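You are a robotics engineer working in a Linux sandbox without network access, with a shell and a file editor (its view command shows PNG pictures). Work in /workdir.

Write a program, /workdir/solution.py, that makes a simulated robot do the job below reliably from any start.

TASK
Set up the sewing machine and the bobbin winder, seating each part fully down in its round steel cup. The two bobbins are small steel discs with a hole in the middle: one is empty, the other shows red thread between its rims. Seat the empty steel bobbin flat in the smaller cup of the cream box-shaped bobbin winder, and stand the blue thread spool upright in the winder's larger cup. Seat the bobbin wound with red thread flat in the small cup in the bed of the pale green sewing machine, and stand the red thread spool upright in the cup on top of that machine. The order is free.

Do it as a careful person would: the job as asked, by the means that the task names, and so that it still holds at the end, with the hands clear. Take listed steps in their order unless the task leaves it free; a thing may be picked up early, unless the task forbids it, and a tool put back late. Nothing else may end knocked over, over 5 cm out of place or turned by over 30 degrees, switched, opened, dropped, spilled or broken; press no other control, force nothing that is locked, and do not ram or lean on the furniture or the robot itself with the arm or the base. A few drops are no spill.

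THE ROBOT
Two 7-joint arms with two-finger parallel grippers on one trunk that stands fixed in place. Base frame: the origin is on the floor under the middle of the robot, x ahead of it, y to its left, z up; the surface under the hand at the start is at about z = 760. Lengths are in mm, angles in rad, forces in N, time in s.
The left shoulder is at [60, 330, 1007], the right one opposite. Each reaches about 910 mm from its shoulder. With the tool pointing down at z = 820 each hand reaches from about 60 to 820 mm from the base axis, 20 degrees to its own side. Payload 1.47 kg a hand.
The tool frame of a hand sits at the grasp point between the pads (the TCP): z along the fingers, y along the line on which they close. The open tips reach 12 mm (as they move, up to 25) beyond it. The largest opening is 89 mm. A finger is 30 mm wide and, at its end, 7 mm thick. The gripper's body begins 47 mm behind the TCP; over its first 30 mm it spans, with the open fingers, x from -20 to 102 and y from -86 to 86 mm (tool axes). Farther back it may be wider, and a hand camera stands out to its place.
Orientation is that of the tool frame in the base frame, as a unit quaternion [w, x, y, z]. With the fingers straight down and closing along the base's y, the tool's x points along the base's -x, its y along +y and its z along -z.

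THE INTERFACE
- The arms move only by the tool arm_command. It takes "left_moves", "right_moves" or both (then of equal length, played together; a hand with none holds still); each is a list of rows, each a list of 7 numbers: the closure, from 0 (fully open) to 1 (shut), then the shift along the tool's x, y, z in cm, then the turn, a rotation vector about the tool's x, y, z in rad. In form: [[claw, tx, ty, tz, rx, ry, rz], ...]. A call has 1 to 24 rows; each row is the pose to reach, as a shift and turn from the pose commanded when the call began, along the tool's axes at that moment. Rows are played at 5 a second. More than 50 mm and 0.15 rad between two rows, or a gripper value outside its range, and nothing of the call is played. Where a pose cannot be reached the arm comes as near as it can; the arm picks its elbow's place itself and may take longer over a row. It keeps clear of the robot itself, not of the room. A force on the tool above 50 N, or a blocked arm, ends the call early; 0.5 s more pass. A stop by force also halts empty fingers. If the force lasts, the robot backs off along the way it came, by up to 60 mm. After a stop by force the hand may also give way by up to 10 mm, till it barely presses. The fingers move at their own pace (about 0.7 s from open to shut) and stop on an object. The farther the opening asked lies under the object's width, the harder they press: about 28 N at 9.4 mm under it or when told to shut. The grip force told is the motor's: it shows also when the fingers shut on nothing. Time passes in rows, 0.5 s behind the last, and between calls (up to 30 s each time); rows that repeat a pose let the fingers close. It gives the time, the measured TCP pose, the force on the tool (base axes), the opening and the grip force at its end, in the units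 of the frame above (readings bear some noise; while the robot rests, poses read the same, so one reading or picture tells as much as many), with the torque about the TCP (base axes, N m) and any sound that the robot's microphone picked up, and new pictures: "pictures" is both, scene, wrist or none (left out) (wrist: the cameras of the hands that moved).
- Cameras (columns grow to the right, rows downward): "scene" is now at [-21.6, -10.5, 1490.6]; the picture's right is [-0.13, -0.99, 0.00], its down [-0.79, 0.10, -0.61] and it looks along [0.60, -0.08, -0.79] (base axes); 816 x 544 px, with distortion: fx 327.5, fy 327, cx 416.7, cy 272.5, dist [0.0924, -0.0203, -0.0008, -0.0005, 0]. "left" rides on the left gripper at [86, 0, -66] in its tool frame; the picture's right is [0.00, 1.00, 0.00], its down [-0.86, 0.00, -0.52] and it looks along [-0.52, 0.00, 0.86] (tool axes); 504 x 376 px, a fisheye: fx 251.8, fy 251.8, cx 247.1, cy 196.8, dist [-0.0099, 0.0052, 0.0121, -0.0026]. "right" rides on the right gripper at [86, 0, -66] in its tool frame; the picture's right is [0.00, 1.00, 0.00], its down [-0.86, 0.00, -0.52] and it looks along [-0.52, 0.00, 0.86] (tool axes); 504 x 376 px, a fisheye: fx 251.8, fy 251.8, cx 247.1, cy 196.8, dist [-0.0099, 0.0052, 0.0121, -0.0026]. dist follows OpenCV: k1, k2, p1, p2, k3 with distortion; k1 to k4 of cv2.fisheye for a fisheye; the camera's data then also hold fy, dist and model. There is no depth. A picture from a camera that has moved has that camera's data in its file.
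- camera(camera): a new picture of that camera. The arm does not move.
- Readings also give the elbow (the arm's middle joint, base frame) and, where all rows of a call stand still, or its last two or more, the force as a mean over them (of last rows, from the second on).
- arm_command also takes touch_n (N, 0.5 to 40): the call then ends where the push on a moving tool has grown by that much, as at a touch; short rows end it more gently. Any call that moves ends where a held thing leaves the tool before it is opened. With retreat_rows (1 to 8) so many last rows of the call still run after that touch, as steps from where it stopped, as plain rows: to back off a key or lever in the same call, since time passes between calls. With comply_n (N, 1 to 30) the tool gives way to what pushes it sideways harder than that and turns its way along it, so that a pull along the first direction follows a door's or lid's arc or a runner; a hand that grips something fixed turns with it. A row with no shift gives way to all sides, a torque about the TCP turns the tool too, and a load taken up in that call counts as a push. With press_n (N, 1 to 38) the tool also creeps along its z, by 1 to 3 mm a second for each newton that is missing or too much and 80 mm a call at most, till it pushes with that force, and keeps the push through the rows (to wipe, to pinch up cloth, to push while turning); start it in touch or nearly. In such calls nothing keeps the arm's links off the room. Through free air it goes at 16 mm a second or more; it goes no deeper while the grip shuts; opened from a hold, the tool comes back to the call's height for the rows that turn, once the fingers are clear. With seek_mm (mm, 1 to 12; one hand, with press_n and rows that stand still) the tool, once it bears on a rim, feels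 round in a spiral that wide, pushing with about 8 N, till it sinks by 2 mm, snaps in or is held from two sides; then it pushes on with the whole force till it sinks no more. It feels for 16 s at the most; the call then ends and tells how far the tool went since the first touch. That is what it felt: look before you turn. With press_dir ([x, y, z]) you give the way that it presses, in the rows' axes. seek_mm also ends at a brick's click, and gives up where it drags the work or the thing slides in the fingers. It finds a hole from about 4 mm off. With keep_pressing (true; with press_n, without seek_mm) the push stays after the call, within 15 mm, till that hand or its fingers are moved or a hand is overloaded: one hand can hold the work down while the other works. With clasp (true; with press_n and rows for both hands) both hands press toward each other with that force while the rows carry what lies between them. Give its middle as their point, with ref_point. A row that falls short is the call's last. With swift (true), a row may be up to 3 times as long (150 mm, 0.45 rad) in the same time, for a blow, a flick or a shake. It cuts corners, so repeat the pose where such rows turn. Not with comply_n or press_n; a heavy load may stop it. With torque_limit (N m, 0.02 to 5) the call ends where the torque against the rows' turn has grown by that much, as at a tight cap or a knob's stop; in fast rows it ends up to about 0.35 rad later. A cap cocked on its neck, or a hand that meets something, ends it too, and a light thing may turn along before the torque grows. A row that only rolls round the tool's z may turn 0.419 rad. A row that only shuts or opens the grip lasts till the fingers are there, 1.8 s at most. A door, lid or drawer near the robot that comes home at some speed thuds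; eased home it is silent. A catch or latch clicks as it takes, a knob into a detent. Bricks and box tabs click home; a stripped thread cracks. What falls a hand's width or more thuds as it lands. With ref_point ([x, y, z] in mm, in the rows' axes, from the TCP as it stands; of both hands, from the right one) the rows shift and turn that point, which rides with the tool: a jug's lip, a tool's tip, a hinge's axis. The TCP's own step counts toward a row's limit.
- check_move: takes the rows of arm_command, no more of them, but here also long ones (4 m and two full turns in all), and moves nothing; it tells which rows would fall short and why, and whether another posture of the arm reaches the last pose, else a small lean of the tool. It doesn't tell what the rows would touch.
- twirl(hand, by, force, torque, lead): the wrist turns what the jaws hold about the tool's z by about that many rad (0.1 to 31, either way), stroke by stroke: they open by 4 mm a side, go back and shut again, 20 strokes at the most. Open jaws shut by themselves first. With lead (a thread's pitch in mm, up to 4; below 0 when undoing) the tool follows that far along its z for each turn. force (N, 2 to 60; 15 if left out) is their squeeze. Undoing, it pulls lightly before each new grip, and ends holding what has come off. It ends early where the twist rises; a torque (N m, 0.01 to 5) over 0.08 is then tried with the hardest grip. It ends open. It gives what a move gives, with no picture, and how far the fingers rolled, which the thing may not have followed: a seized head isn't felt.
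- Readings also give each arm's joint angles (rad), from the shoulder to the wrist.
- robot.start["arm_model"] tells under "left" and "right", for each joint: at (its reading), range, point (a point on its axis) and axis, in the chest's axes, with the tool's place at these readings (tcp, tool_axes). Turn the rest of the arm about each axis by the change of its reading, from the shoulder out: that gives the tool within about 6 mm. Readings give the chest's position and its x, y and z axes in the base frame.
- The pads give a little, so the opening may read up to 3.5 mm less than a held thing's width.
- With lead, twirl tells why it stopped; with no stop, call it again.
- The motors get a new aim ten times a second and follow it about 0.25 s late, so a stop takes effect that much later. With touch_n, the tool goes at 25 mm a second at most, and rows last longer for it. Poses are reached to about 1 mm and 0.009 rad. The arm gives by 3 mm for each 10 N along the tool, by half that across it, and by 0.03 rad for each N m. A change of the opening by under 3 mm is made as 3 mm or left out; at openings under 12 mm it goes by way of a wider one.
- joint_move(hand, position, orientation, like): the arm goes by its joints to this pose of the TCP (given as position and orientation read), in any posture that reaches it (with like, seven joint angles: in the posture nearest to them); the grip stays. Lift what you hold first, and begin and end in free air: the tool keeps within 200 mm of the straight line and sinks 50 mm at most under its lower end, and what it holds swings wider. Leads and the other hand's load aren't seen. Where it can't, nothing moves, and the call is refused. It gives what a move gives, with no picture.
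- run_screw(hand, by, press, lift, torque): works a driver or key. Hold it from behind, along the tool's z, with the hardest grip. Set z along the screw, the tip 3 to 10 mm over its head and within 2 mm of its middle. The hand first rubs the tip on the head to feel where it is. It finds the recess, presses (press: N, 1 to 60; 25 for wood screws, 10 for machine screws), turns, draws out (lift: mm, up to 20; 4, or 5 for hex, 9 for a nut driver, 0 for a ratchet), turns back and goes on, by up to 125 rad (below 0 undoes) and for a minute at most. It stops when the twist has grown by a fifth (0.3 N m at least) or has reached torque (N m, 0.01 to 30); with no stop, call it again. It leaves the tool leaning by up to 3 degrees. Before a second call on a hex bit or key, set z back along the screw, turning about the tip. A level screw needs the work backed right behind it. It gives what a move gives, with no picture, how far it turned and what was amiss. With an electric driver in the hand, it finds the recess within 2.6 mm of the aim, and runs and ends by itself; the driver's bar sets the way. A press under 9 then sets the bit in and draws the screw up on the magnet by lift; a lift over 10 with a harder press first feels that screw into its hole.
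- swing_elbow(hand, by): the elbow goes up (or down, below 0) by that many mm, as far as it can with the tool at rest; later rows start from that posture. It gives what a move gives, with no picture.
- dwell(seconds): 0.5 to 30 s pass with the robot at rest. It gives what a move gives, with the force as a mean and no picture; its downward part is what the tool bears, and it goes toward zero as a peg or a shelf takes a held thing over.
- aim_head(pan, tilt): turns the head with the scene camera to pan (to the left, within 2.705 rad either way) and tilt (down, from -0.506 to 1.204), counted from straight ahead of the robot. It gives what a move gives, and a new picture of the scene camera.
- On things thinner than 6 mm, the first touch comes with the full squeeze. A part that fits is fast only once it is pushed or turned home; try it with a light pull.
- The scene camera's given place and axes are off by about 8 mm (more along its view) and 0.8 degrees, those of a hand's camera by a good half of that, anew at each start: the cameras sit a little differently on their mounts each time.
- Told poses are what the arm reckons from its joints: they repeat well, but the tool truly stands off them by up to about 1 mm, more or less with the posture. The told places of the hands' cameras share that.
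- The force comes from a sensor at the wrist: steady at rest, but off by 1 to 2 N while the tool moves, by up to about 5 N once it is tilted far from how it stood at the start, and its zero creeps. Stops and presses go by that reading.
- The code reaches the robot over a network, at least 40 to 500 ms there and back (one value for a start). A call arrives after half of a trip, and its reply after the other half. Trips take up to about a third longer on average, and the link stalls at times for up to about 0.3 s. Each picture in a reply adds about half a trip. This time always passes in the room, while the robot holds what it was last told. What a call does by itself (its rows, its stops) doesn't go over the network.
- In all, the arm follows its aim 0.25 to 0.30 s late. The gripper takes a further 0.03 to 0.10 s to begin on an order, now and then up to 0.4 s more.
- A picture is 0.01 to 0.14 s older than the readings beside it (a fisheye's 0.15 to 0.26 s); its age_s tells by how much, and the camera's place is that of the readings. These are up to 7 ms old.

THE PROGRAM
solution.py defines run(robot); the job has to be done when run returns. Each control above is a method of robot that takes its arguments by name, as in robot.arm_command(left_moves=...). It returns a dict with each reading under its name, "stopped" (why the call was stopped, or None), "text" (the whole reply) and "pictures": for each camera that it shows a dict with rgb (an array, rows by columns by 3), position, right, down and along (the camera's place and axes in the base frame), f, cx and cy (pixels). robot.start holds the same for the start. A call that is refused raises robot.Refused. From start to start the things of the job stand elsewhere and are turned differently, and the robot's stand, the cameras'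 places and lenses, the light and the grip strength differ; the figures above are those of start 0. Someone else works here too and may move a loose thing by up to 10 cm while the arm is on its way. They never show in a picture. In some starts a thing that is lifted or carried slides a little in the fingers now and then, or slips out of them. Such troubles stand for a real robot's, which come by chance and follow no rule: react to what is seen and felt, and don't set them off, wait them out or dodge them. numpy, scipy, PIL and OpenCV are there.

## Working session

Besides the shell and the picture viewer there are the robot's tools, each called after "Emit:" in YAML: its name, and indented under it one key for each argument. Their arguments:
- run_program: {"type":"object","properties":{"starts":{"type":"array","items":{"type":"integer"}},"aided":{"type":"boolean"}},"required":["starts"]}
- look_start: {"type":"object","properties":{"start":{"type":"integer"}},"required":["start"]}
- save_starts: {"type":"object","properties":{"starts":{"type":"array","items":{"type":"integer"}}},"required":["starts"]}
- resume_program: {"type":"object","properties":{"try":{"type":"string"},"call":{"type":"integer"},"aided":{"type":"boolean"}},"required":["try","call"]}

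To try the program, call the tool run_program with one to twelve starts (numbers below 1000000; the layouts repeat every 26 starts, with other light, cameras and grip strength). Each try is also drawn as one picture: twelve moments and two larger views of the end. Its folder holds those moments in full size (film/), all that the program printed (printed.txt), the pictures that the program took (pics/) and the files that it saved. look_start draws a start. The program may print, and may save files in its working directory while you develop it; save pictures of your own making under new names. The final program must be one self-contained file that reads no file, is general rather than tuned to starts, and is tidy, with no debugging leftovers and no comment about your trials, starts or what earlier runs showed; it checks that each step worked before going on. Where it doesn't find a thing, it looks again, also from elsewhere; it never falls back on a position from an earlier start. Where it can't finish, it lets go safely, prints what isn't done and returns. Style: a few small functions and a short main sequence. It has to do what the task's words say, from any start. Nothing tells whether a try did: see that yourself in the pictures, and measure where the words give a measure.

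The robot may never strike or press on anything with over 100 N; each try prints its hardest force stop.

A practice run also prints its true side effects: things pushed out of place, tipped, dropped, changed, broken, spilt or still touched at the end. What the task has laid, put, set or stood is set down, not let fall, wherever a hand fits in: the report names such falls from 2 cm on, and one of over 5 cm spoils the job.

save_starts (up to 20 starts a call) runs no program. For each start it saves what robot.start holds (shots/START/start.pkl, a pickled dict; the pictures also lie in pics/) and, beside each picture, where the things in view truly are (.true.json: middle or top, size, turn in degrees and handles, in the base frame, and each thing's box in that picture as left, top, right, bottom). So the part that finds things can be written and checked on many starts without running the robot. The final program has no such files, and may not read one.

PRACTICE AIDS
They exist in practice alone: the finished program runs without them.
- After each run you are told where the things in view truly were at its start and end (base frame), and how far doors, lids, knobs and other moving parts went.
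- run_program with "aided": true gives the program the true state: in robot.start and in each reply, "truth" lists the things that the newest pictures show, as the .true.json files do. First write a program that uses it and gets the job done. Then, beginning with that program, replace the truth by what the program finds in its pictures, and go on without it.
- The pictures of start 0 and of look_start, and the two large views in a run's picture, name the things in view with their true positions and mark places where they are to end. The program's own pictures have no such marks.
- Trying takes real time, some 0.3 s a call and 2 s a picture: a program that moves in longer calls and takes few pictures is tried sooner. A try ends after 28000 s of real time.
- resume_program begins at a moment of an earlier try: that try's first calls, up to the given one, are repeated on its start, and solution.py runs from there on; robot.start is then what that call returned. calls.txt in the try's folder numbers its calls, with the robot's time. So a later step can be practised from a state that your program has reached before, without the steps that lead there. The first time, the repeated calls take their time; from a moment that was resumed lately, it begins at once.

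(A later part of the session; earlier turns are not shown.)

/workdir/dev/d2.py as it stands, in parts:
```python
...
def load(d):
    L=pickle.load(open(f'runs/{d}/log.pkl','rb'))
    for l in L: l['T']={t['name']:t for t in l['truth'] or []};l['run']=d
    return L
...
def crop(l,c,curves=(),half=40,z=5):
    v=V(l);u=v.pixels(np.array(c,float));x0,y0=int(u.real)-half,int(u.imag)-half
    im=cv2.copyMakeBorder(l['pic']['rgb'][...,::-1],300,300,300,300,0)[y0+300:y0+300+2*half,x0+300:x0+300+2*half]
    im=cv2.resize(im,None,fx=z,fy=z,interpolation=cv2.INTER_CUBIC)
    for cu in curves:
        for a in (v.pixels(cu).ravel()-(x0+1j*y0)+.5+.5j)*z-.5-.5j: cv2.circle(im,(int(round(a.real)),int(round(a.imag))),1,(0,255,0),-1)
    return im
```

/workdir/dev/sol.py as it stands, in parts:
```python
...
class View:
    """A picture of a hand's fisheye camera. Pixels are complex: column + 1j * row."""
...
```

View /workdir/runs/012_start19/film.png

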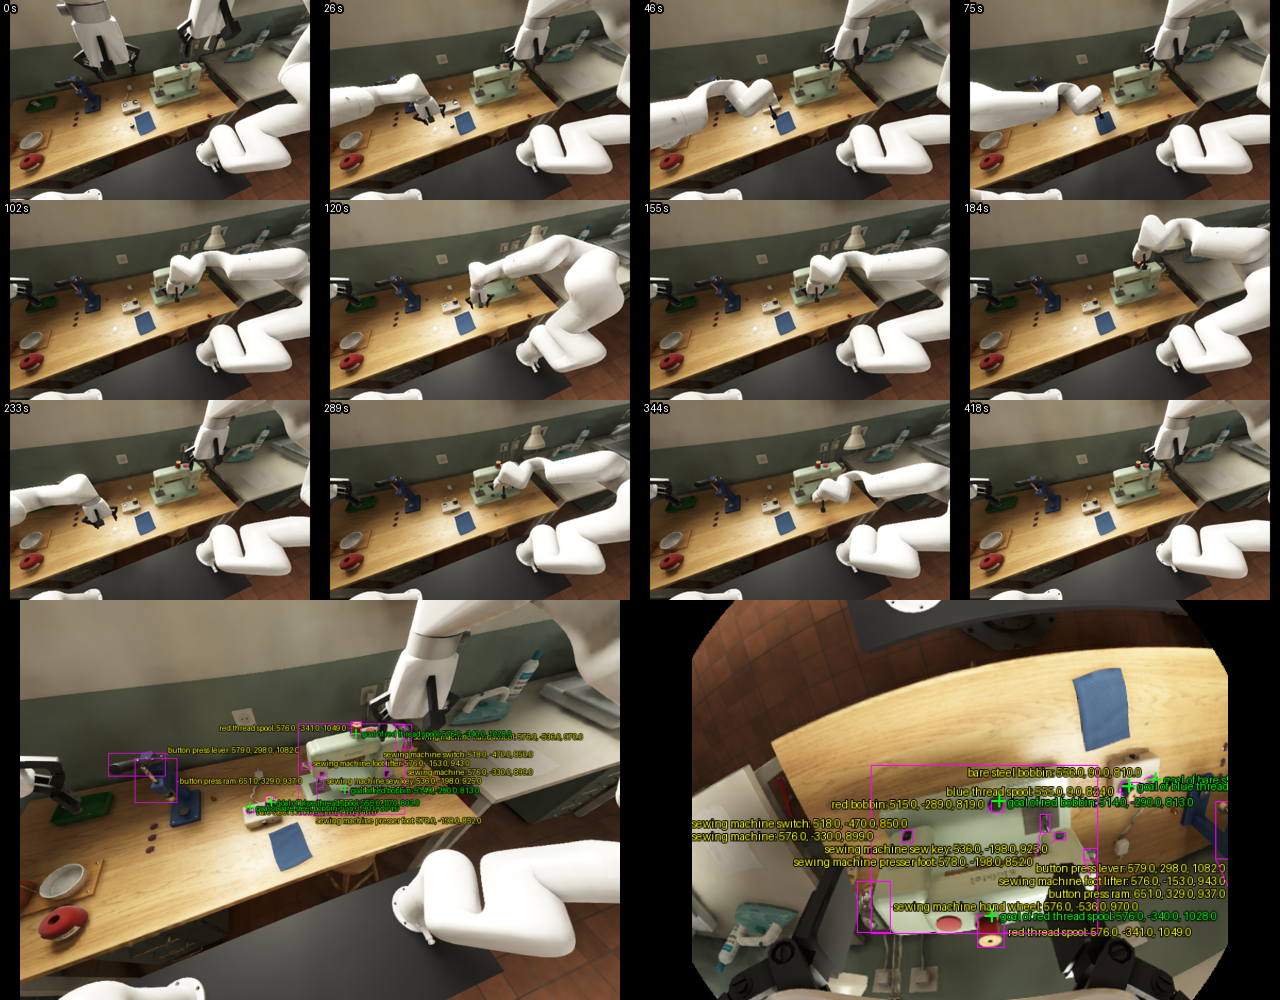

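Emit:
run_program:
  starts: [19,31,33,36,37,38,39,40,41,42]
  aided: true

```text
start 19: the simulator could not run this start; take another

start 31: the program ran to its end; ended at 418 s after 258 calls; force stops 0; side effects: none; picture: runs/013_start31/film.png
truly, at the start (base frame, mm): bare steel bobbin middle [511.0, 208.0, 766.0], turned 176.0 degrees; bobbin winder's chuck top [655.0, 90.0, 804.0], turned -90.0 degrees; blue thread spool middle [421.0, 70.0, 781.0], turned -89.0 degrees; bobbin winder's spool cup top [655.0, 10.0, 803.0], turned -90.0 degrees; red bobbin middle [486.0, -235.0, 766.0], turned -13.0 degrees; sewing machine's bobbin cup top [614.0, -290.0, 813.0], turned -90.0 degrees; red thread spool middle [377.0, -324.0, 781.0], turned 142.0 degrees; sewing machine's spool cup top [676.0, -340.0, 1028.0], turned -90.0 degrees; button press lever middle [679.0, 298.0, 1082.0], turned to 0.0 degrees (shut 0.0, open 66.0); sewing machine sew key middle [636.0, -198.0, 925.0], slid to -0.0 (shut 0.0, open 2.0)
truly, at the end (base frame, mm): bare steel bobbin middle [655.0, 91.0, 810.0], turned 172.0 degrees; bobbin winder's chuck top [655.0, 90.0, 804.0], turned -89.0 degrees; blue thread spool middle [655.0, 11.0, 824.0], turned -90.0 degrees; bobbin winder's spool cup top [655.0, 10.0, 803.0], turned -90.0 degrees; red bobbin middle [615.0, -289.0, 819.0], turned -14.0 degrees; sewing machine's bobbin cup top [614.0, -290.0, 813.0], turned -90.0 degrees; red thread spool middle [676.0, -341.0, 1049.0], turned 142.0 degrees; sewing machine's spool cup top [676.0, -340.0, 1028.0], turned -90.0 degrees; button press lever middle [679.0, 298.0, 1082.0], turned to 0.0 degrees (shut 0.0, open 66.0); sewing machine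 sew key middle [636.0, -198.0, 925.0], slid to -0.0 (shut 0.0, open 2.0)
truly, parts that move: button press lever turns from 0 (shut) to 66 (open) degrees: 0 at the start, 0 to 0 on the way, 0 at the end; sewing machine sew key slides from 0 (shut) to 2 (open) mm: -0 at the start, -0 to -0 on the way, -0 at the end; bobbin winder switch turns from -7 (shut) to 7 (open) degrees: -7 at the start, -7 to -7 on the way, -7 at the end; bobbin winder spindle turns from 0 (shut) to 90 (open) degrees: -0 at the start, -0 to 0.9 on the way, 0.9 at the end; button press ram slides from 0 (shut) to 76 (open) mm: 0 at the start, 0 to 0 on the way, 0 at the end; wool winder crank turns from 0 (shut) to 180 (open) degrees: 0 at the start, 0 to 0 on the way, 0 at the end; wool winder spindle turns from 0 (shut) to 90 (open) degrees: 0 at the start, 0 to 0 on the way, 0 at the end; sewing machine foot lifter turns from 0 (shut) to 40 (open) degrees: 40 at the start, 39.9 to 40 on the way, 39.9 at the end
All four parts are seated.

start 33: the program ran to its end; ended at 431 s after 259 calls; force stops 0; side effects: none; picture: runs/013_start33/film.png
truly, at the start (base frame, mm): bare steel bobbin middle [454.0, 234.0, 766.0], turned 112.0 degrees; bobbin winder's chuck top [605.0, 140.0, 804.0], turned -90.0 degrees; blue thread spool middle [384.0, 340.0, 781.0], turned -16.0 degrees; bobbin winder's spool cup top [605.0, 60.0, 803.0], turned -90.0 degrees; red bobbin middle [436.0, -131.0, 766.0], turned -76.0 degrees; sewing machine's bobbin cup top [564.0, -240.0, 813.0], turned -90.0 degrees; red thread spool middle [480.0, -200.0, 781.0], turned -59.0 degrees; sewing machine's spool cup top [626.0, -290.0, 1028.0], turned -90.0 degrees; sewing machine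 sew key middle [586.0, -148.0, 925.0], slid to -0.0 (shut 0.0, open 2.0); sewing machine foot lifter middle [626.0, -103.0, 943.0], turned to 40.0 degrees (shut 0.0, open 40.0)
truly, at the end (base frame, mm): bare steel bobbin middle [606.0, 140.0, 810.0], turned 115.0 degrees; bobbin winder's chuck top [605.0, 140.0, 804.0], turned -92.0 degrees; blue thread spool middle [604.0, 60.0, 824.0], turned -15.0 degrees; bobbin winder's spool cup top [605.0, 60.0, 803.0], turned -90.0 degrees; red bobbin middle [564.0, -240.0, 819.0], turned -78.0 degrees; sewing machine's bobbin cup top [564.0, -240.0, 813.0], turned -90.0 degrees; red thread spool middle [626.0, -290.0, 1049.0], turned -59.0 degrees; sewing machine's spool cup top [626.0, -290.0, 1028.0], turned -90.0 degrees; button press lever middle [629.0, 348.0, 1082.0], turned to 0.0 degrees (shut 0.0, open 66.0); sewing machine hand wheel middle [626.0, -486.0, 970.0], turned to 0.0 degrees (shut 0.0, open 180.0); sewing machine sew key middle [586.0, -148.0, 925.0], slid to -0.0 (shut 0.0, open 2.0); sewing machine switch middle [568.0, -420.0, 850.0], turned to -7.0 degrees (shut -7.0, open 7.0); sewing machine middle [626.0, -280.0, 899.0], turned -90.0 degrees
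truly, parts that move: sewing machine sew key slides from 0 (shut) to 2 (open) mm: -0 at the start, -0 to -0 on the way, -0 at the end; sewing machine foot lifter turns from 0 (shut) to 40 (open) degrees: 40 at the start, 40 to 40 on the way, 40 at the end; button press lever turns from 0 (shut) to 66 (open) degrees: 0 at the start, 0 to 0 on the way, 0 at the end; sewing machine hand wheel turns from 0 (shut) to 180 (open) degrees: -0 at the start, -0 to -0 on the way, 0 at the end; sewing machine switch turns from -7 (shut) to 7 (open) degrees: -7 at the start, -7 to -7 on the way, -7 at the end; bobbin winder spindle turns from 0 (shut) to 90 (open) degrees: -0 at the start, -2.2 to -0 on the way, -2.2 at the end; bobbin winder switch turns from -7 (shut) to 7 (open) degrees: -7 at the start, -7 to -7 on the way, -7 at the end; button press ram slides from 0 (shut) to 76 (open) mm: 0 at the start, 0 to 0 on the way, 0 at the end
All four parts are seated.

start 36: the program ran to its end; ended at 408 s after 261 calls; force stops 1, the hardest at 50 N; side effects: none; picture: runs/013_start36/film.png
truly, at the start (base frame, mm): bare steel bobbin middle [497.0, 190.0, 766.0], turned -146.0 degrees; bobbin winder's chuck top [605.0, 190.0, 804.0], turned -90.0 degrees; blue thread spool middle [368.0, 359.0, 781.0], turned -176.0 degrees; bobbin winder's spool cup top [605.0, 110.0, 803.0], turned -90.0 degrees; red bobbin middle [450.0, -181.0, 766.0], turned 142.0 degrees; sewing machine's bobbin cup top [564.0, -190.0, 813.0], turned -90.0 degrees; red thread spool middle [441.0, -58.0, 781.0], turned 0.0 degrees; sewing machine's spool cup top [626.0, -240.0, 1028.0], turned -90.0 degrees; sewing machine sew key middle [586.0, -98.0, 925.0],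 slid to -0.0 (shut 0.0, open 2.0); sewing machine foot lifter middle [626.0, -53.0, 943.0], turned to 40.0 degrees (shut 0.0, open 40.0); button press lever middle [629.0, 398.0, 1082.0], turned to 0.0 degrees (shut 0.0, open 66.0); sewing machine middle [626.0, -230.0, 899.0], turned -90.0 degrees
truly, at the end (base frame, mm): bare steel bobbin middle [605.0, 191.0, 810.0], turned -147.0 degrees; bobbin winder's chuck top [605.0, 190.0, 804.0], turned -94.0 degrees; blue thread spool middle [605.0, 110.0, 824.0], turned -176.0 degrees; bobbin winder's spool cup top [605.0, 110.0, 803.0], turned -90.0 degrees; red bobbin middle [564.0, -189.0, 819.0], turned 147.0 degrees; sewing machine's bobbin cup top [564.0, -190.0, 813.0], turned -90.0 degrees; red thread spool middle [625.0, -240.0, 1049.0], turned 1.0 degrees; sewing machine's spool cup top [626.0, -240.0, 1028.0], turned -90.0 degrees; button press lever middle [629.0, 398.0, 1082.0], turned to 0.0 degrees (shut 0.0, open 66.0); sewing machine hand wheel middle [626.0, -436.0, 970.0], turned to -0.0 degrees (shut 0.0, open 180.0); sewing machine switch middle [568.0, -370.0, 850.0], turned to -7.0 degrees (shut -7.0, open 7.0); sewing machine sew key middle [586.0, -98.0, 925.0], slid to -0.0 (shut 0.0, open 2.0); sewing machine middle [626.0, -230.0, 899.0], turned -90.0 degrees
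truly, parts that move: sewing machine sew key slides from 0 (shut) to 2 (open) mm: -0 at the start, -0 to -0 on the way, -0 at the end; sewing machine foot lifter turns from 0 (shut) to 40 (open) degrees: 40 at the start, 40 to 40 on the way, 40 at the end; button press lever turns from 0 (shut) to 66 (open) degrees: 0 at the start, 0 to 0 on the way, 0 at the end; sewing machine hand wheel turns from 0 (shut) to 180 (open) degrees: -0 at the start, -0 to -0 on the way, -0 at the end; sewing machine switch turns from -7 (shut) to 7 (open) degrees: -7 at the start, -7 to -7 on the way, -7 at the end; bobbin winder switch turns from -7 (shut) to 7 (open) degrees: -7 at the start, -7 to -7 on the way, -7 at the end; bobbin winder spindle turns from 0 (shut) to 90 (open) degrees: -0 at the start, -4.2 to -0 on the way, -4.2 at the end; button press ram slides from 0 (shut) to 76 (open) mm: 0 at the start, 0 to 0 on the way, 0 at the end
All four parts are seated.

start 37: the simulator could not run this start; take another

start 38: the program ran to its end; ended at 470 s after 261 calls; force stops 0; side effects: none; picture: runs/013_start38/film.png
truly, at the start (base frame, mm): bare steel bobbin middle [442.0, 147.0, 766.0], turned -49.0 degrees; bobbin winder's chuck top [555.0, 90.0, 804.0], turned -90.0 degrees; blue thread spool middle [325.0, 189.0, 781.0], turned -178.0 degrees; bobbin winder's spool cup top [555.0, 10.0, 803.0], turned -90.0 degrees; red bobbin middle [408.0, -213.0, 766.0], turned 64.0 degrees; sewing machine's bobbin cup top [514.0, -290.0, 813.0], turned -90.0 degrees; red thread spool middle [433.0, -136.0, 781.0], turned 86.0 degrees; sewing machine's spool cup top [576.0, -340.0, 1028.0], turned -90.0 degrees; button press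 lever middle [579.0, 298.0, 1082.0], turned to 0.0 degrees (shut 0.0, open 66.0); sewing machine sew key middle [536.0, -198.0, 925.0], slid to -0.0 (shut 0.0, open 2.0); sewing machine foot lifter middle [576.0, -152.0, 943.0], turned to 40.0 degrees (shut 0.0, open 40.0)
truly, at the end (base frame, mm): bare steel bobbin middle [557.0, 91.0, 810.0], turned -55.0 degrees; bobbin winder's chuck top [555.0, 90.0, 804.0], turned -87.0 degrees; blue thread spool middle [556.0, 11.0, 824.0], turned -179.0 degrees; bobbin winder's spool cup top [555.0, 10.0, 803.0], turned -90.0 degrees; red bobbin middle [515.0, -289.0, 819.0], turned 58.0 degrees; sewing machine's bobbin cup top [514.0, -290.0, 813.0], turned -90.0 degrees; red thread spool middle [576.0, -340.0, 1049.0], turned 86.0 degrees; sewing machine's spool cup top [576.0, -340.0, 1028.0], turned -90.0 degrees; button press lever middle [579.0, 298.0, 1082.0], turned to 0.0 degrees (shut 0.0, open 66.0); sewing machine sew key middle [536.0, -198.0, 925.0], slid to -0.0 (shut 0.0, open 2.0); sewing machine hand wheel middle [576.0, -536.0, 970.0], turned to 0.0 degrees (shut 0.0, open 180.0); sewing machine foot lifter middle [576.0, -152.0, 943.0], turned to 39.9 degrees (shut 0.0, open 40.0); sewing machine middle [576.0, -330.0, 899.0], turned -90.0 degrees; button press ram middle [651.0, 329.0, 937.0], slid to 0.0 (shut 0.0, open 76.0); sewing machine switch middle [518.0, -470.0, 850.0], turned to -7.0 degrees (shut -7.0, open 7.0); sewing machine presser foot middle [578.0, -198.0, 852.0], slid to 16.0 (shut 0.0, open 16.0)
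truly, parts that move: button press lever turns from 0 (shut) to 66 (open) degrees: 0 at the start, 0 to 0 on the way, 0 at the end; sewing machine sew key slides from 0 (shut) to 2 (open) mm: -0 at the start, -0 to -0 on the way, -0 at the end; sewing machine foot lifter turns from 0 (shut) to 40 (open) degrees: 40 at the start, 39.9 to 40 on the way, 39.9 at the end; button press ram slides from 0 (shut) to 76 (open) mm: 0 at the start, 0 to 0 on the way, 0 at the end; sewing machine hand wheel turns from 0 (shut) to 180 (open) degrees: -0 at the start, -0 to -0 on the way, 0 at the end; sewing machine switch turns from -7 (shut) to 7 (open) degrees: -7 at the start, -7 to -7 on the way, -7 at the end; sewing machine presser foot slides from 0 (shut) to 16 (open) mm: 16 at the start, 16 to 16 on the way, 16 at the end; bobbin winder spindle turns from 0 (shut) to 90 (open) degrees: -0 at the start, -0 to 2.9 on the way, 2.9 at the end
All four parts are seated.

start 39: the program did not end by itself; ended at 4265 s after 1828 calls; force stops 0; side effects: none; picture: runs/013_start39/film.png
truly, at the start (base frame, mm): bare steel bobbin middle [455.0, 206.0, 766.0], turned -81.0 degrees; bobbin winder's chuck top [605.0, 140.0, 804.0], turned -90.0 degrees; blue thread spool middle [413.0, 406.0, 781.0], turned 112.0 degrees; bobbin winder's spool cup top [605.0, 60.0, 803.0], turned -90.0 degrees; red bobbin middle [411.0, -59.0, 766.0], turned -178.0 degrees; sewing machine's bobbin cup top [564.0, -240.0, 813.0], turned -90.0 degrees; red thread spool middle [326.0, -495.0, 781.0], turned 76.0 degrees; sewing machine's spool cup top [626.0, -290.0, 1028.0], turned -90.0 degrees; button press lever middle [629.0, 348.0, 1082.0], turned to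 0.0 degrees (shut 0.0, open 66.0); sewing machine sew key middle [586.0, -148.0, 925.0], slid to -0.0 (shut 0.0, open 2.0); sewing machine foot lifter middle [626.0, -102.0, 943.0], turned to 40.0 degrees (shut 0.0, open 40.0)
truly, at the end (base frame, mm): bare steel bobbin middle [606.0, 141.0, 810.0], turned -120.0 degrees; bobbin winder's chuck top [605.0, 140.0, 804.0], turned -88.0 degrees; blue thread spool middle [605.0, 60.0, 824.0], turned 122.0 degrees; bobbin winder's spool cup top [605.0, 60.0, 803.0], turned -90.0 degrees; red bobbin middle [436.0, 234.0, 770.0], turned 33.0 degrees; sewing machine's bobbin cup top [564.0, -240.0, 813.0], turned -90.0 degrees; red thread spool middle [626.0, -290.0, 1049.0], turned 74.0 degrees; sewing machine's spool cup top [626.0, -290.0, 1028.0], turned -90.0 degrees; sewing machine sew key middle [586.0, -148.0, 925.0], slid to -0.0 (shut 0.0, open 2.0); sewing machine middle [626.0, -280.0, 899.0], turned -90.0 degrees; sewing machine switch middle [568.0, -420.0, 850.0], turned to -7.0 degrees (shut -7.0, open 7.0); sewing machine presser foot middle [628.0, -148.0, 852.0], slid to 16.0 (shut 0.0, open 16.0); sewing machine foot lifter middle [626.0, -102.0, 943.0], turned to 40.0 degrees (shut 0.0, open 40.0); sewing machine hand wheel middle [626.0, -486.0, 970.0], turned to 0.0 degrees (shut 0.0, open 180.0); button press lever middle [629.0, 348.0, 1082.0], turned to 0.0 degrees (shut 0.0, open 66.0); denim patch middle [432.0, 32.0, 763.0], its own corners [[519.0, -20.0, 763.0], [505.0, 97.0, 765.0], [348.0, 82.0, 763.0], [362.0, -35.0, 763.0]], 100% lying open
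truly, parts that move: button press lever turns from 0 (shut) to 66 (open) degrees: 0 at the start, 0 to 0 on the way, 0 at the end; sewing machine sew key slides from 0 (shut) to 2 (open) mm: -0 at the start, -0 to -0 on the way, -0 at the end; sewing machine foot lifter turns from 0 (shut) to 40 (open) degrees: 40 at the start, 40 to 40 on the way, 40 at the end; sewing machine hand wheel turns from 0 (shut) to 180 (open) degrees: -0 at the start, -0 to -0 on the way, 0 at the end; sewing machine switch turns from -7 (shut) to 7 (open) degrees: -7 at the start, -7 to -7 on the way, -7 at the end; bobbin winder switch turns from -7 (shut) to 7 (open) degrees: -7 at the start, -7 to -7 on the way, -7 at the end; bobbin winder spindle turns from 0 (shut) to 90 (open) degrees: -0 at the start, -0 to 1.8 on the way, 1.8 at the end; button press ram slides from 0 (shut) to 76 (open) mm: 0 at the start, 0 to 0 on the way, 0 at the end
empty bobbin: the fingers met something
empty bobbin: the grip missed it
empty bobbin: the grip missed it
empty bobbin: the grip missed it
empty bobbin: stopped in row 5 (left hand): the held thing left the tool; the commanded pose is now the measured one
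red bobbin: it was not found
red bobbin: it was not found
red bobbin: it was not found
red bobbin: it was not found
red bobbin: it was not found
red bobbin: it was not found
red bobbin: it was not found
red bobbin: it was not found
red bobbin: it was not found

start 40: the simulator could not run this start; take another

start 41: the simulator could not run this start; take another

start 42: the program ran to its end; ended at 408 s after 258 calls; force stops 0; side effects: none; picture: runs/013_start42/film.png
truly, at the start (base frame, mm): bare steel bobbin middle [447.0, 273.0, 766.0], turned -30.0 degrees; bobbin winder's chuck top [605.0, 190.0, 804.0], turned -90.0 degrees; blue thread spool middle [399.0, 434.0, 781.0], turned 107.0 degrees; bobbin winder's spool cup top [605.0, 110.0, 803.0], turned -90.0 degrees; red bobbin middle [383.0, -101.0, 766.0], turned -26.0 degrees; sewing machine's bobbin cup top [564.0, -190.0, 813.0], turned -90.0 degrees; red thread spool middle [435.0, -46.0, 781.0], turned -170.0 degrees; sewing machine's spool cup top [626.0, -240.0, 1028.0], turned -90.0 degrees; sewing machine sew key middle [586.0, -98.0, 925.0], slid to -0.0 (shut 0.0, open 2.0); sewing machine foot lifter middle [626.0, -53.0, 943.0], turned to 40.0 degrees (shut 0.0, open 40.0); sewing machine presser foot middle [628.0, -98.0, 852.0], slid to 16.0 (shut 0.0, open 16.0); sewing machine middle [626.0, -230.0, 899.0], turned -90.0 degrees
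truly, at the end (base frame, mm): bare steel bobbin middle [605.0, 191.0, 810.0], turned -29.0 degrees; bobbin winder's chuck top [605.0, 190.0, 804.0], turned -96.0 degrees; blue thread spool middle [605.0, 110.0, 824.0], turned 108.0 degrees; bobbin winder's spool cup top [605.0, 110.0, 803.0], turned -90.0 degrees; red bobbin middle [564.0, -190.0, 819.0], turned -31.0 degrees; sewing machine's bobbin cup top [564.0, -190.0, 813.0], turned -90.0 degrees; red thread spool middle [626.0, -240.0, 1049.0], turned -169.0 degrees; sewing machine's spool cup top [626.0, -240.0, 1028.0], turned -90.0 degrees; button press lever middle [629.0, 398.0, 1082.0], turned to 0.0 degrees (shut 0.0, open 66.0); sewing machine hand wheel middle [626.0, -436.0, 970.0], turned to -0.0 degrees (shut 0.0, open 180.0); sewing machine switch middle [568.0, -370.0, 850.0], turned to -7.0 degrees (shut -7.0, open 7.0); sewing machine sew key middle [586.0, -98.0, 925.0], slid to -0.0 (shut 0.0, open 2.0); sewing machine middle [626.0, -230.0, 899.0], turned -90.0 degrees
truly, parts that move: sewing machine sew key slides from 0 (shut) to 2 (open) mm: -0 at the start, -0 to -0 on the way, -0 at the end; sewing machine foot lifter turns from 0 (shut) to 40 (open) degrees: 40 at the start, 39.9 to 40 on the way, 39.9 at the end; sewing machine presser foot slides from 0 (shut) to 16 (open) mm: 16 at the start, 16 to 16 on the way, 16 at the end; button press lever turns from 0 (shut) to 66 (open) degrees: 0 at the start, 0 to 0 on the way, 0 at the end; sewing machine hand wheel turns from 0 (shut) to 180 (open) degrees: -0 at the start, -0 to -0 on the way, -0 at the end; sewing machine switch turns from -7 (shut) to 7 (open) degrees: -7 at the start, -7 to -7 on the way, -7 at the end; bobbin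 winder switch turns from -7 (shut) to 7 (open) degrees: -7 at the start, -7 to -7 on the way, -7 at the end; bobbin winder spindle turns from 0 (shut) to 90 (open) degrees: -0 at the start, -6.4 to -0 on the way, -5.7 at the end
All four parts are seated.
```

```bash
cd /workdir; ls runs | grep 013; df -h /workdir | tail -1; free -m; dmesg 2>/dev/null | tail -3; grep -h STOP runs/013_*/dev.txt | cut -c1-260 | head -20; echo; sed -n '/^empty bobbin/,$p' runs/013_start39/dev.txt | head -90 | cut -c1-150
```

```text
013_start19
013_start31
013_start33
013_start36
013_start37
013_start38
013_start39
013_start40
013_start41
013_start42
/dev/vda        252G  5.1G   77G   7% /
               total        used        free      shared  buff/cache   available
Mem:            3984         360        3376          13         471        3624
Swap:              0           0           0
  STOP call 50 stopped in row 13 (left hand): the force on the tool changed by as much as was asked; the commanded pose now lies on the row's line, as far along as t [551.5, 9.3, 849.6] [0.0, -0.4, 0.1]
  STOP call 139 stopped in row 12 (right hand): the force on the tool changed by as much as was asked; the commanded pose now lies on the row's line, as far along as  [572.8, -340.1, 1074.5] [-0.3, 0.7, 0.3]
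  STOP call 192 stopped in row 7 (left hand): the force on the tool changed by as much as was asked; the commanded pose now lies on the row's line, as far along as th [552.1, 89.9, 842.3] [-0.2, -0.3, 0.2]
  STOP call 194 stopped in row 5 (left hand): the force on the tool changed by as much as was asked; the commanded pose now lies on the row's line, as far along as th [552.0, 89.9, 842.1] [-0.2, -0.3, 0.0]
  STOP call 196 stopped in row 9 (left hand): the force on the tool changed by as much as was asked; the commanded pose now lies on the row's line, as far along as th [550.0, 90.0, 839.1] [-0.2, -0.6, 0.2]
  STOP call 50 stopped in row 12 (left hand): the force on the tool changed by as much as was asked; the commanded pose now lies on the row's line, as far along as t [652.7, 10.9, 849.8] [1.1, 0.5, 0.0]
  STOP call 109 stopped in row 12 (right hand): the force on the tool changed by as much as was asked; the commanded pose now lies on the row's line, as far along as  [671.9, -340.3, 1074.8] [0.0, 0.2, -0.3]
  STOP call 162 stopped in row 9 (left hand): the force on the tool changed by as much as was asked; the commanded pose now lies on the row's line, as far along as th [653.0, 90.6, 839.8] [0.9, 0.8, 0.6]
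  STOP call 215 stopped in row 9 (right hand): the force on the tool changed by as much as was asked; the commanded pose now lies on the row's line, as far along as t [610.1, -288.4, 847.9] [0.7, -0.1, 0.2]
  STOP call 50 stopped in row 12 (left hand): the force on the tool changed by as much as was asked; the commanded pose now lies on the row's line, as far along as t [599.8, 58.8, 848.7] [0.2, -0.1, 0.6]
  STOP call 110 stopped in row 12 (right hand): the force on the tool changed by as much as was asked; the commanded pose now lies on the row's line, as far along as  [622.5, -289.4, 1074.3] [-0.1, 0.3, 1.3]
  STOP call 163 stopped in row 9 (left hand): the force on the tool changed by as much as was asked; the commanded pose now lies on the row's line, as far along as th [601.3, 139.0, 839.0] [0.2, -0.2, 0.7]
  STOP call 216 stopped in row 8 (right hand): the force on the tool changed by as much as was asked; the commanded pose now lies on the row's line, as far along as t [560.6, -239.0, 847.5] [0.0, 0.3, 1.0]
  STOP call 50 stopped in row 13 (left hand): the force on the tool changed by as much as was asked; the commanded pose now lies on the row's line, as far along as t [600.4, 107.3, 849.0] [0.7, -0.6, -0.2]
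  STOP call 110 stopped in row 12 (right hand): the force on the tool changed by as much as was asked; the commanded pose now lies on the row's line, as far along as  [621.5, -238.6, 1073.9] [0.2, 0.2, 1.0]
  STOP call 164 stopped in row 9 (left hand): the force on the tool changed by as much as was asked; the commanded pose now lies on the row's line, as far along as th [601.5, 188.6, 838.9] [0.3, -0.7, 0.2]
  STOP call 218 stopped in row 8 (right hand): the force on the tool passed its limit at 50 N (the readings are from after the stop); the commanded pose is now the me [558.1, -188.0, 847.5] [0.0, -0.2, 1.2]
  STOP call 50 stopped in row 11 (left hand): the force on the tool changed by as much as was asked; the commanded pose now lies on the row's line, as far along as t [600.7, 59.6, 849.0] [0.3, 0.2, 0.5]
  STOP call 109 stopped in row 12 (right hand): the force on the tool changed by as much as was asked; the commanded pose now lies on the row's line, as far along as  [622.1, -289.0, 1074.0] [0.1, 0.4, 0.5]
  STOP call 162 stopped in row 8 (left hand): the force on the tool changed by as much as was asked; the commanded pose now lies on the row's line, as far along as th [601.5, 140.5, 839.5] [0.0, -0.2, 0.9]

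empty bobbin call 120
  search 2 0.14 [149.7, -67.2, 49.2] tilt 41 0
  cup 0.88 [0.8, 0.6]
  search 7 0.42 [-40.0, -270.5, 5.9] tilt 86 0
  search 2 0.41 [-40.0, -270.1, 4.9] tilt 89 0
  found [-39.7, -270.8, 4.2]
  pick 0.32 [6.7, -0.0, 27.0] 20.0 call 156
  STOP call 160 stopped in row 14 (left hand): the force on the tool changed by as much as was asked; the commanded pose now lies on the row's line, a
  set_down [455.2, 210.3, 790.9] call 161
  search 2 0.15 [155.6, -65.2, 47.7] tilt 86 0
  cup 0.89 [0.4, 0.7]
  search 7 0.40 [0.4, 1.2, 0.5] tilt 9 0
  search 2 0.39 [1.3, 0.6, -0.4] tilt 1 0
  found [1.1, 0.5, 0.0]
  STOP call 197 stopped in row 7 (left hand): the force on the tool changed by as much as was asked; the commanded pose now lies on the row's line, as
  pick SETBACK the fingers met something
  search 2 0.16 [153.0, -68.3, 49.1] tilt 86 0
  cup 0.89 [0.8, 0.6]
  search 7 0.45 [0.2, 1.0, -0.0] tilt 6 0
  search 2 0.49 [0.5, 0.6, -0.1] tilt 0 0
  found [0.4, 0.6, 0.0]
  pick SETBACK the grip missed it
  search 2 0.17 [152.4, -73.3, 48.4] tilt 88 0
  cup 0.92 [1.2, 0.7]
  search 7 0.45 [0.1, 1.4, 0.0] tilt 11 0
  search 2 0.49 [-0.3, 1.0, 0.2] tilt 6 0
  found [0.2, 0.4, 0.0]
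  pick SETBACK the grip missed it
  search 2 0.13 [153.0, -78.3, 48.0] tilt 84 0
  cup 0.9 [1.1, 0.8]
  search 7 0.41 [0.2, 0.6, -0.2] tilt 4 0
  search 2 0.36 [1.2, 1.9, -1.0] tilt 13 0
  found [1.2, 1.9, -1.0]
  pick SETBACK the grip missed it
  search 2 0.14 [149.3, -97.3, 46.4] tilt 41 0
  cup 0.88 [1.0, 0.7]
  search 7 0.20 [-0.5, 2.8, 0.4] tilt 21 0
  search 2 0.45 [-1.3, 1.3, 1.1] tilt 6 0
  found [0.3, 0.7, 0.0]
  pick 0.42 [10.3, -0.0, 32.1] 19.2 call 348
  STOP call 350 stopped in row 5 (left hand): the held thing left the tool; the commanded pose is now the measured one [474.9, 139.3, 833.2] [-0.4, 0.
  insert SETBACK stopped in row 5 (left hand): the held thing left the tool; the comman
  search 2 0.16 [139.5, -24.8, 50.8] tilt 85 0
  cup 0.84 [0.8, 0.9]
  search 7 0.42 [-0.2, 0.7, -0.1] tilt 4 0
  search 2 0.51 [-0.2, 0.3, 0.2] tilt 2 0
  found [0.3, 0.5, 0.0]
  pick 0.49 [9.3, 0.0, 31.7] 20.8 call 387
  STOP call 393 stopped in row 8 (left hand): the force on the tool changed by as much as was asked; the commanded pose now lies on the row's line, as
  lower [0.3, -0.0, 2.9]
  search 2 0.51 [0.3, 0.4, -0.4] tilt 1 0
  seated True [0.1, 0.4, 0.0]
red bobbin call 404
  search 2 0.04 [128.2, -473.2, 52.3] tilt 44 90
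  cup 0.72 [-0.1, 0.3]
  search 7 0.10 [308.4, -807.3, 48.2] tilt 16 90
  search 7 0.11 [330.8, -826.1, 53.1] tilt 55 90
  search 7 0.09 [-238.2, -504.0, 49.2] tilt 7 90
  search 7 0.10 [308.0, -807.7, 48.7] tilt 15 90
  search 7 0.12 [328.1, -824.0, 54.6] tilt 52 90
  search 7 0.12 [-128.8, -170.1, 61.9] tilt 83 90
  search 7 0.11 [307.8, -806.4, 48.5] tilt 15 90
  search 7 0.11 [330.0, -825.2, 53.9] tilt 57 90
  search 7 0.14 [-130.4, -151.8, 54.0] tilt 86 90
  search 2 0.10 [-3.3, -0.1, 1.5] tilt 87 90
  find_part SETBACK it was not found
  search 2 0.02 [118.2, -476.6, 53.9] tilt 80 90
  cup 0.72 [0.4, 0.5]
  search 7 0.10 [318.2, -810.9, 55.4] tilt 53 90
  search 7 0.10 [329.1, -825.6, 54.5] tilt 53 90
  search 7 0.13 [-129.7, -150.8, 52.4] tilt 84 90
  search 2 0.10 [-0.0, -2.7, 0.1] tilt 83 90
  search 7 0.11 [142.0, -115.9, 53.7] tilt 89 90
  search 7 0.11 [328.7, -825.1, 54.0] tilt 54 90
  search 7 0.10 [-130.3, -158.7, 54.3] tilt 85 90
  search 7 0.10 [-330.3, -603.4, -3.3] tilt 74 90
  search 7 0.11 [333.4, -825.6, 53.1] tilt 53 90
  search 7 0.10 [308.8, -798.0, 55.8] tilt 51 90
  find_part SETBACK it was not found
  search 2 0.04 [121.3, -475.9, 53.6] tilt 30 90
  cup 0.67 [0.2, 0.6]
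  search 7 0.10 [306.7, -806.4, 48.9] tilt 14 90
  search 7 0.12 [141.4, -117.3, 55.1] tilt 90 90
  search 7 0.13 [-130.6, -153.7, 51.6] tilt 85 90
  search 2 0.11 [3.9, 2.6, -3.1] tilt 90 90
  search 7 0.11 [-135.0, -132.0, 0.4] tilt 90 90
  search 7 0.11 [145.1, -114.8, 51.9] tilt 81 90
  search 7 0.13 [-130.6, -149.4, 51.1] tilt 85 90
  search 2 0.09 [-3.2, -3.9, 3.2] tilt 84 90
  search 7 0.09 [315.1, -809.7, 56.5] tilt 53 90
```

View /workdir/runs/013_start39/film.png

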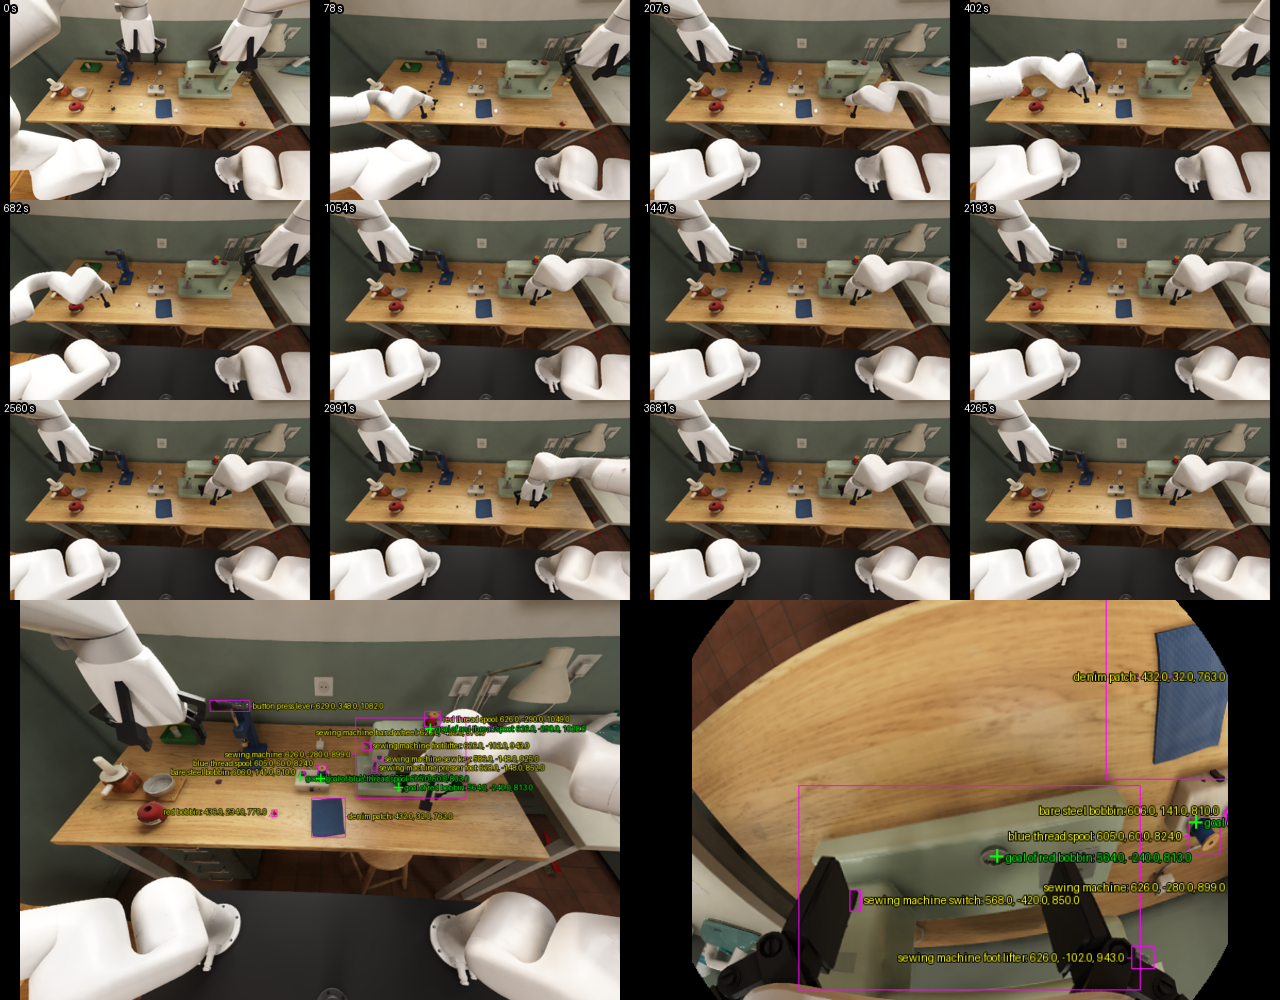

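```bash
cd /workdir && ls runs/013_start39 runs/013_start37 runs/013_start40; tail -3 runs/013_start37/dev.txt | cut -c1-100; tail -2 runs/013_start40/dev.txt| cut -c1-100;  ls runs/013_start39/pics | sed -n 60,110p | tr '\n' ' '; cat runs/013_start39/pics/151_left.json | head -c 1200
```

```text
runs/013_start37:
dev.txt
pics
printed.txt
solution.py

runs/013_start39:
calls.txt
dev.txt
film
film.png
pics
printed.txt
solution.py

runs/013_start40:
dev.txt
pics
printed.txt
solution.py
red bobbin call 173
  search 2 0.02 [109.5, -153.9, 57.1] tilt 81 0
  cup 0.78 [-0.1, 0.4]
  search 2 0.04 [106.2, 33.7, 59.3] tilt 42 0
  cup 0.72 [-0.4, 0.2]
1004_right.png 1006_right.json 1006_right.png 1008_right.json 1008_right.png 1010_right.json 1010_right.png 1012_right.json 1012_right.png 1014_right.json 1014_right.png 1018_right.json 1018_right.png 101_right.json 101_right.png 1020_right.json 1020_right.png 1022_right.json 1022_right.png 1024_right.json 1024_right.png 1026_right.json 1026_right.png 1028_right.json 1028_right.png 1030_right.json 1030_right.png 1035_right.json 1035_right.png 1037_right.json 1037_right.png 1039_right.json 1039_right.png 103_right.json 103_right.png 1041_right.json 1041_right.png 1043_right.json 1043_right.png 1045_right.json 1045_right.png 1047_right.json 1047_right.png 1051_right.json 1051_right.png 1053_right.json 1053_right.png 1055_right.json 1055_right.png 1057_right.json 1057_right.png cat: runs/013_start39/pics/151_left.json: No such file or directory
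```

```bash
cd /workdir && ls runs/013_start39/pics | grep -E '^1[2-6][0-9]_left.png' | tr '\n' ' '; python - <<'E'
import cv2,numpy as np,glob
fs=sorted(glob.glob('runs/013_start39/pics/1[45][0-9]_left.png'))[-4:];print(fs)
ims=[cv2.imread(f) for f in fs]
cv2.imwrite('dev/a.png',np.vstack([np.hstack(ims[:2]),np.hstack(ims[2:])]))
E
cat runs/013_start39/pics/$(ls runs/013_start39/pics | grep -E '^15[0-9]_left.json' | head -1) | head -c 900
```

```text
153_left.png 156_left.png 162_left.png 165_left.png 167_left.png 169_left.png ['runs/013_start39/pics/153_left.png', 'runs/013_start39/pics/156_left.png']
{"position": [486.8, 84.6, 934.1], "right": [-0.1723, 0.9851, 0.0005], "down": [0.5479, 0.0954, 0.831], "along": [0.8185, 0.1436, -0.5562], "f": 251.8, "cx": 247.1, "cy": 196.8, "fy": 251.8, "dist": [-0.0099, 0.0052, 0.0121, -0.0026], "model": "fisheye", "age_s": 0.214}Traceback (most recent call last):
  File "<stdin>", line 4, in <module>
    return _nx.concatenate(arrs, 1, dtype=dtype, casting=casting)
           ~~~~~~~~~~~~~~~^^^^^^^^^^^^^^^^^^^^^^^^^^^^^^^^^^^^^^^
ValueError: need at least one array to concatenate
```

View /workdir/dev/a.png

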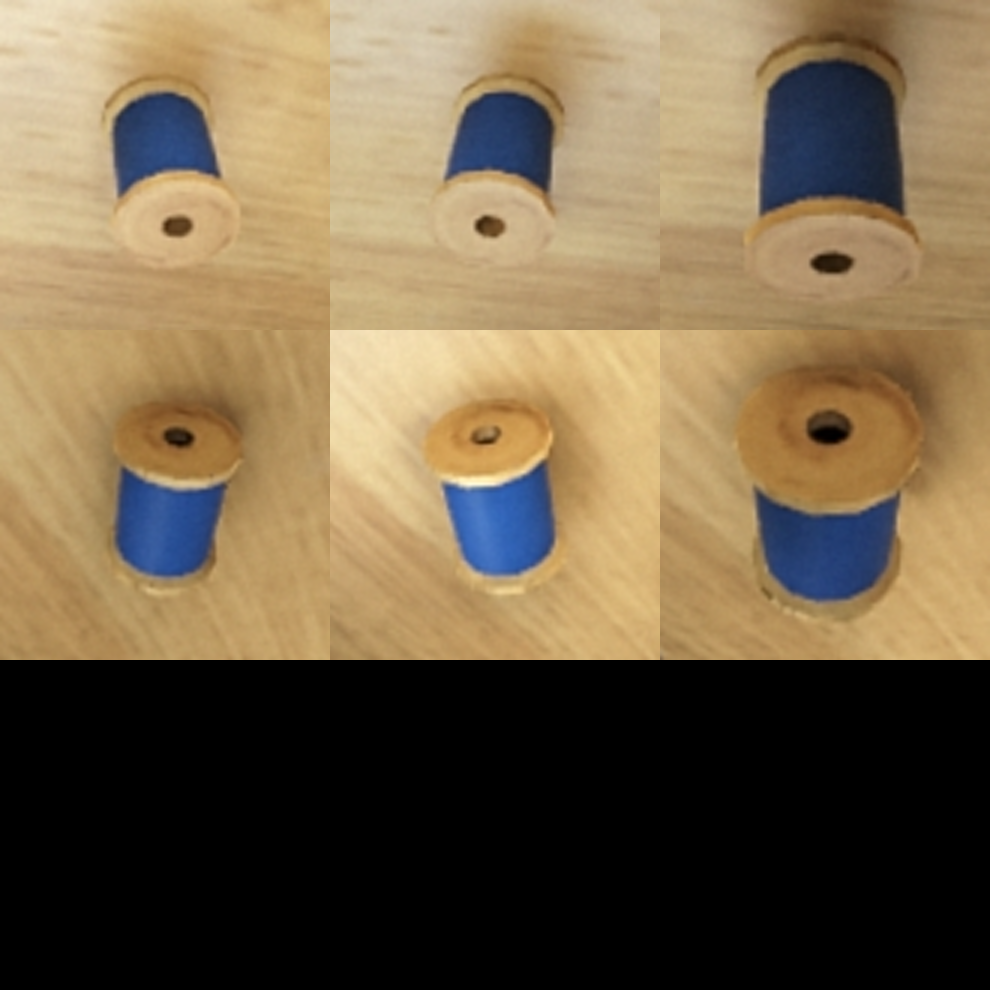

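```bash
cd /workdir && cat > dev/t21.py <<'E'
from d2 import *
import json
def Wf(f):
    p=json.load(open(f));p['rgb']=cv2.imread(f[:-4]+'png')[...,::-1].copy()
    return sol.View(p,np.array(p['position']),np.array([p['right'],p['down'],p['along']])),p
if __name__=='__main__':
  fs=sorted(glob.glob('runs/013_start39/pics/*_left.json'),key=lambda f:int(f.split('/')[-1].split('_')[0]))
  ims=[]
  for f in fs:
    n=int(f.split('/')[-1].split('_')[0])
    if 150<n<260:
        v,p=Wf(f);print(n,p['position'],end='; ')
        if p['position'][1]<60 and p['position'][0]<480 and p['position'][2]<1000: ims.append(crop(dict(pic=p,position=v.position,axes=v.axes),[411,-59,766],half=50,z=4))
  ims=ims[:6];ims+=[ims[0]*0]*(6-len(ims))
  cv2.imwrite('dev/a.png',np.vstack([np.hstack(ims[:3]),np.hstack(ims[3:])]))
E
python dev/t21.py
```

```text
153 [486.8, 84.6, 934.1]; 156 [474.4, 153.8, 933.2]; 162 [290.6, 319.0, 1086.0]; 165 [330.5, 196.8, 985.2]; 167 [418.2, 195.8, 987.0]; 169 [311.2, 387.8, 973.5]; 171 [276.9, 244.8, 940.3]; 174 [279.8, 122.5, 973.8]; 176 [309.1, 169.4, 1006.3]; 181 [319.6, 26.4, 901.0]; 183 [379.7, 62.8, 902.1]; 188 [355.3, 29.0, 846.3]; 201 [485.8, 84.4, 932.5]; 203 [474.1, 154.5, 933.3]; 210 [274.4, 359.7, 1105.0]; 212 [316.2, 235.8, 1006.3]; 214 [402.7, 236.2, 1006.1]; 216 [296.4, 427.0, 992.6]; 219 [261.8, 284.7, 962.7]; 221 [264.4, 162.6, 993.6]; 223 [293.3, 209.5, 1026.4]; 228 [337.4, 164.0, 895.4]; 230 [324.2, 230.8, 895.9]; 235 [346.6, 199.7, 848.7]; 241 [487.3, 85.6, 933.5]; 243 [474.4, 153.9, 933.6]; 249 [305.4, 277.9, 1066.5]; 252 [346.2, 157.2, 966.5]; 254 [431.9, 154.8, 966.8]; 256 [326.3, 347.8, 953.7]; 258 [292.3, 204.9, 920.6]; 
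```

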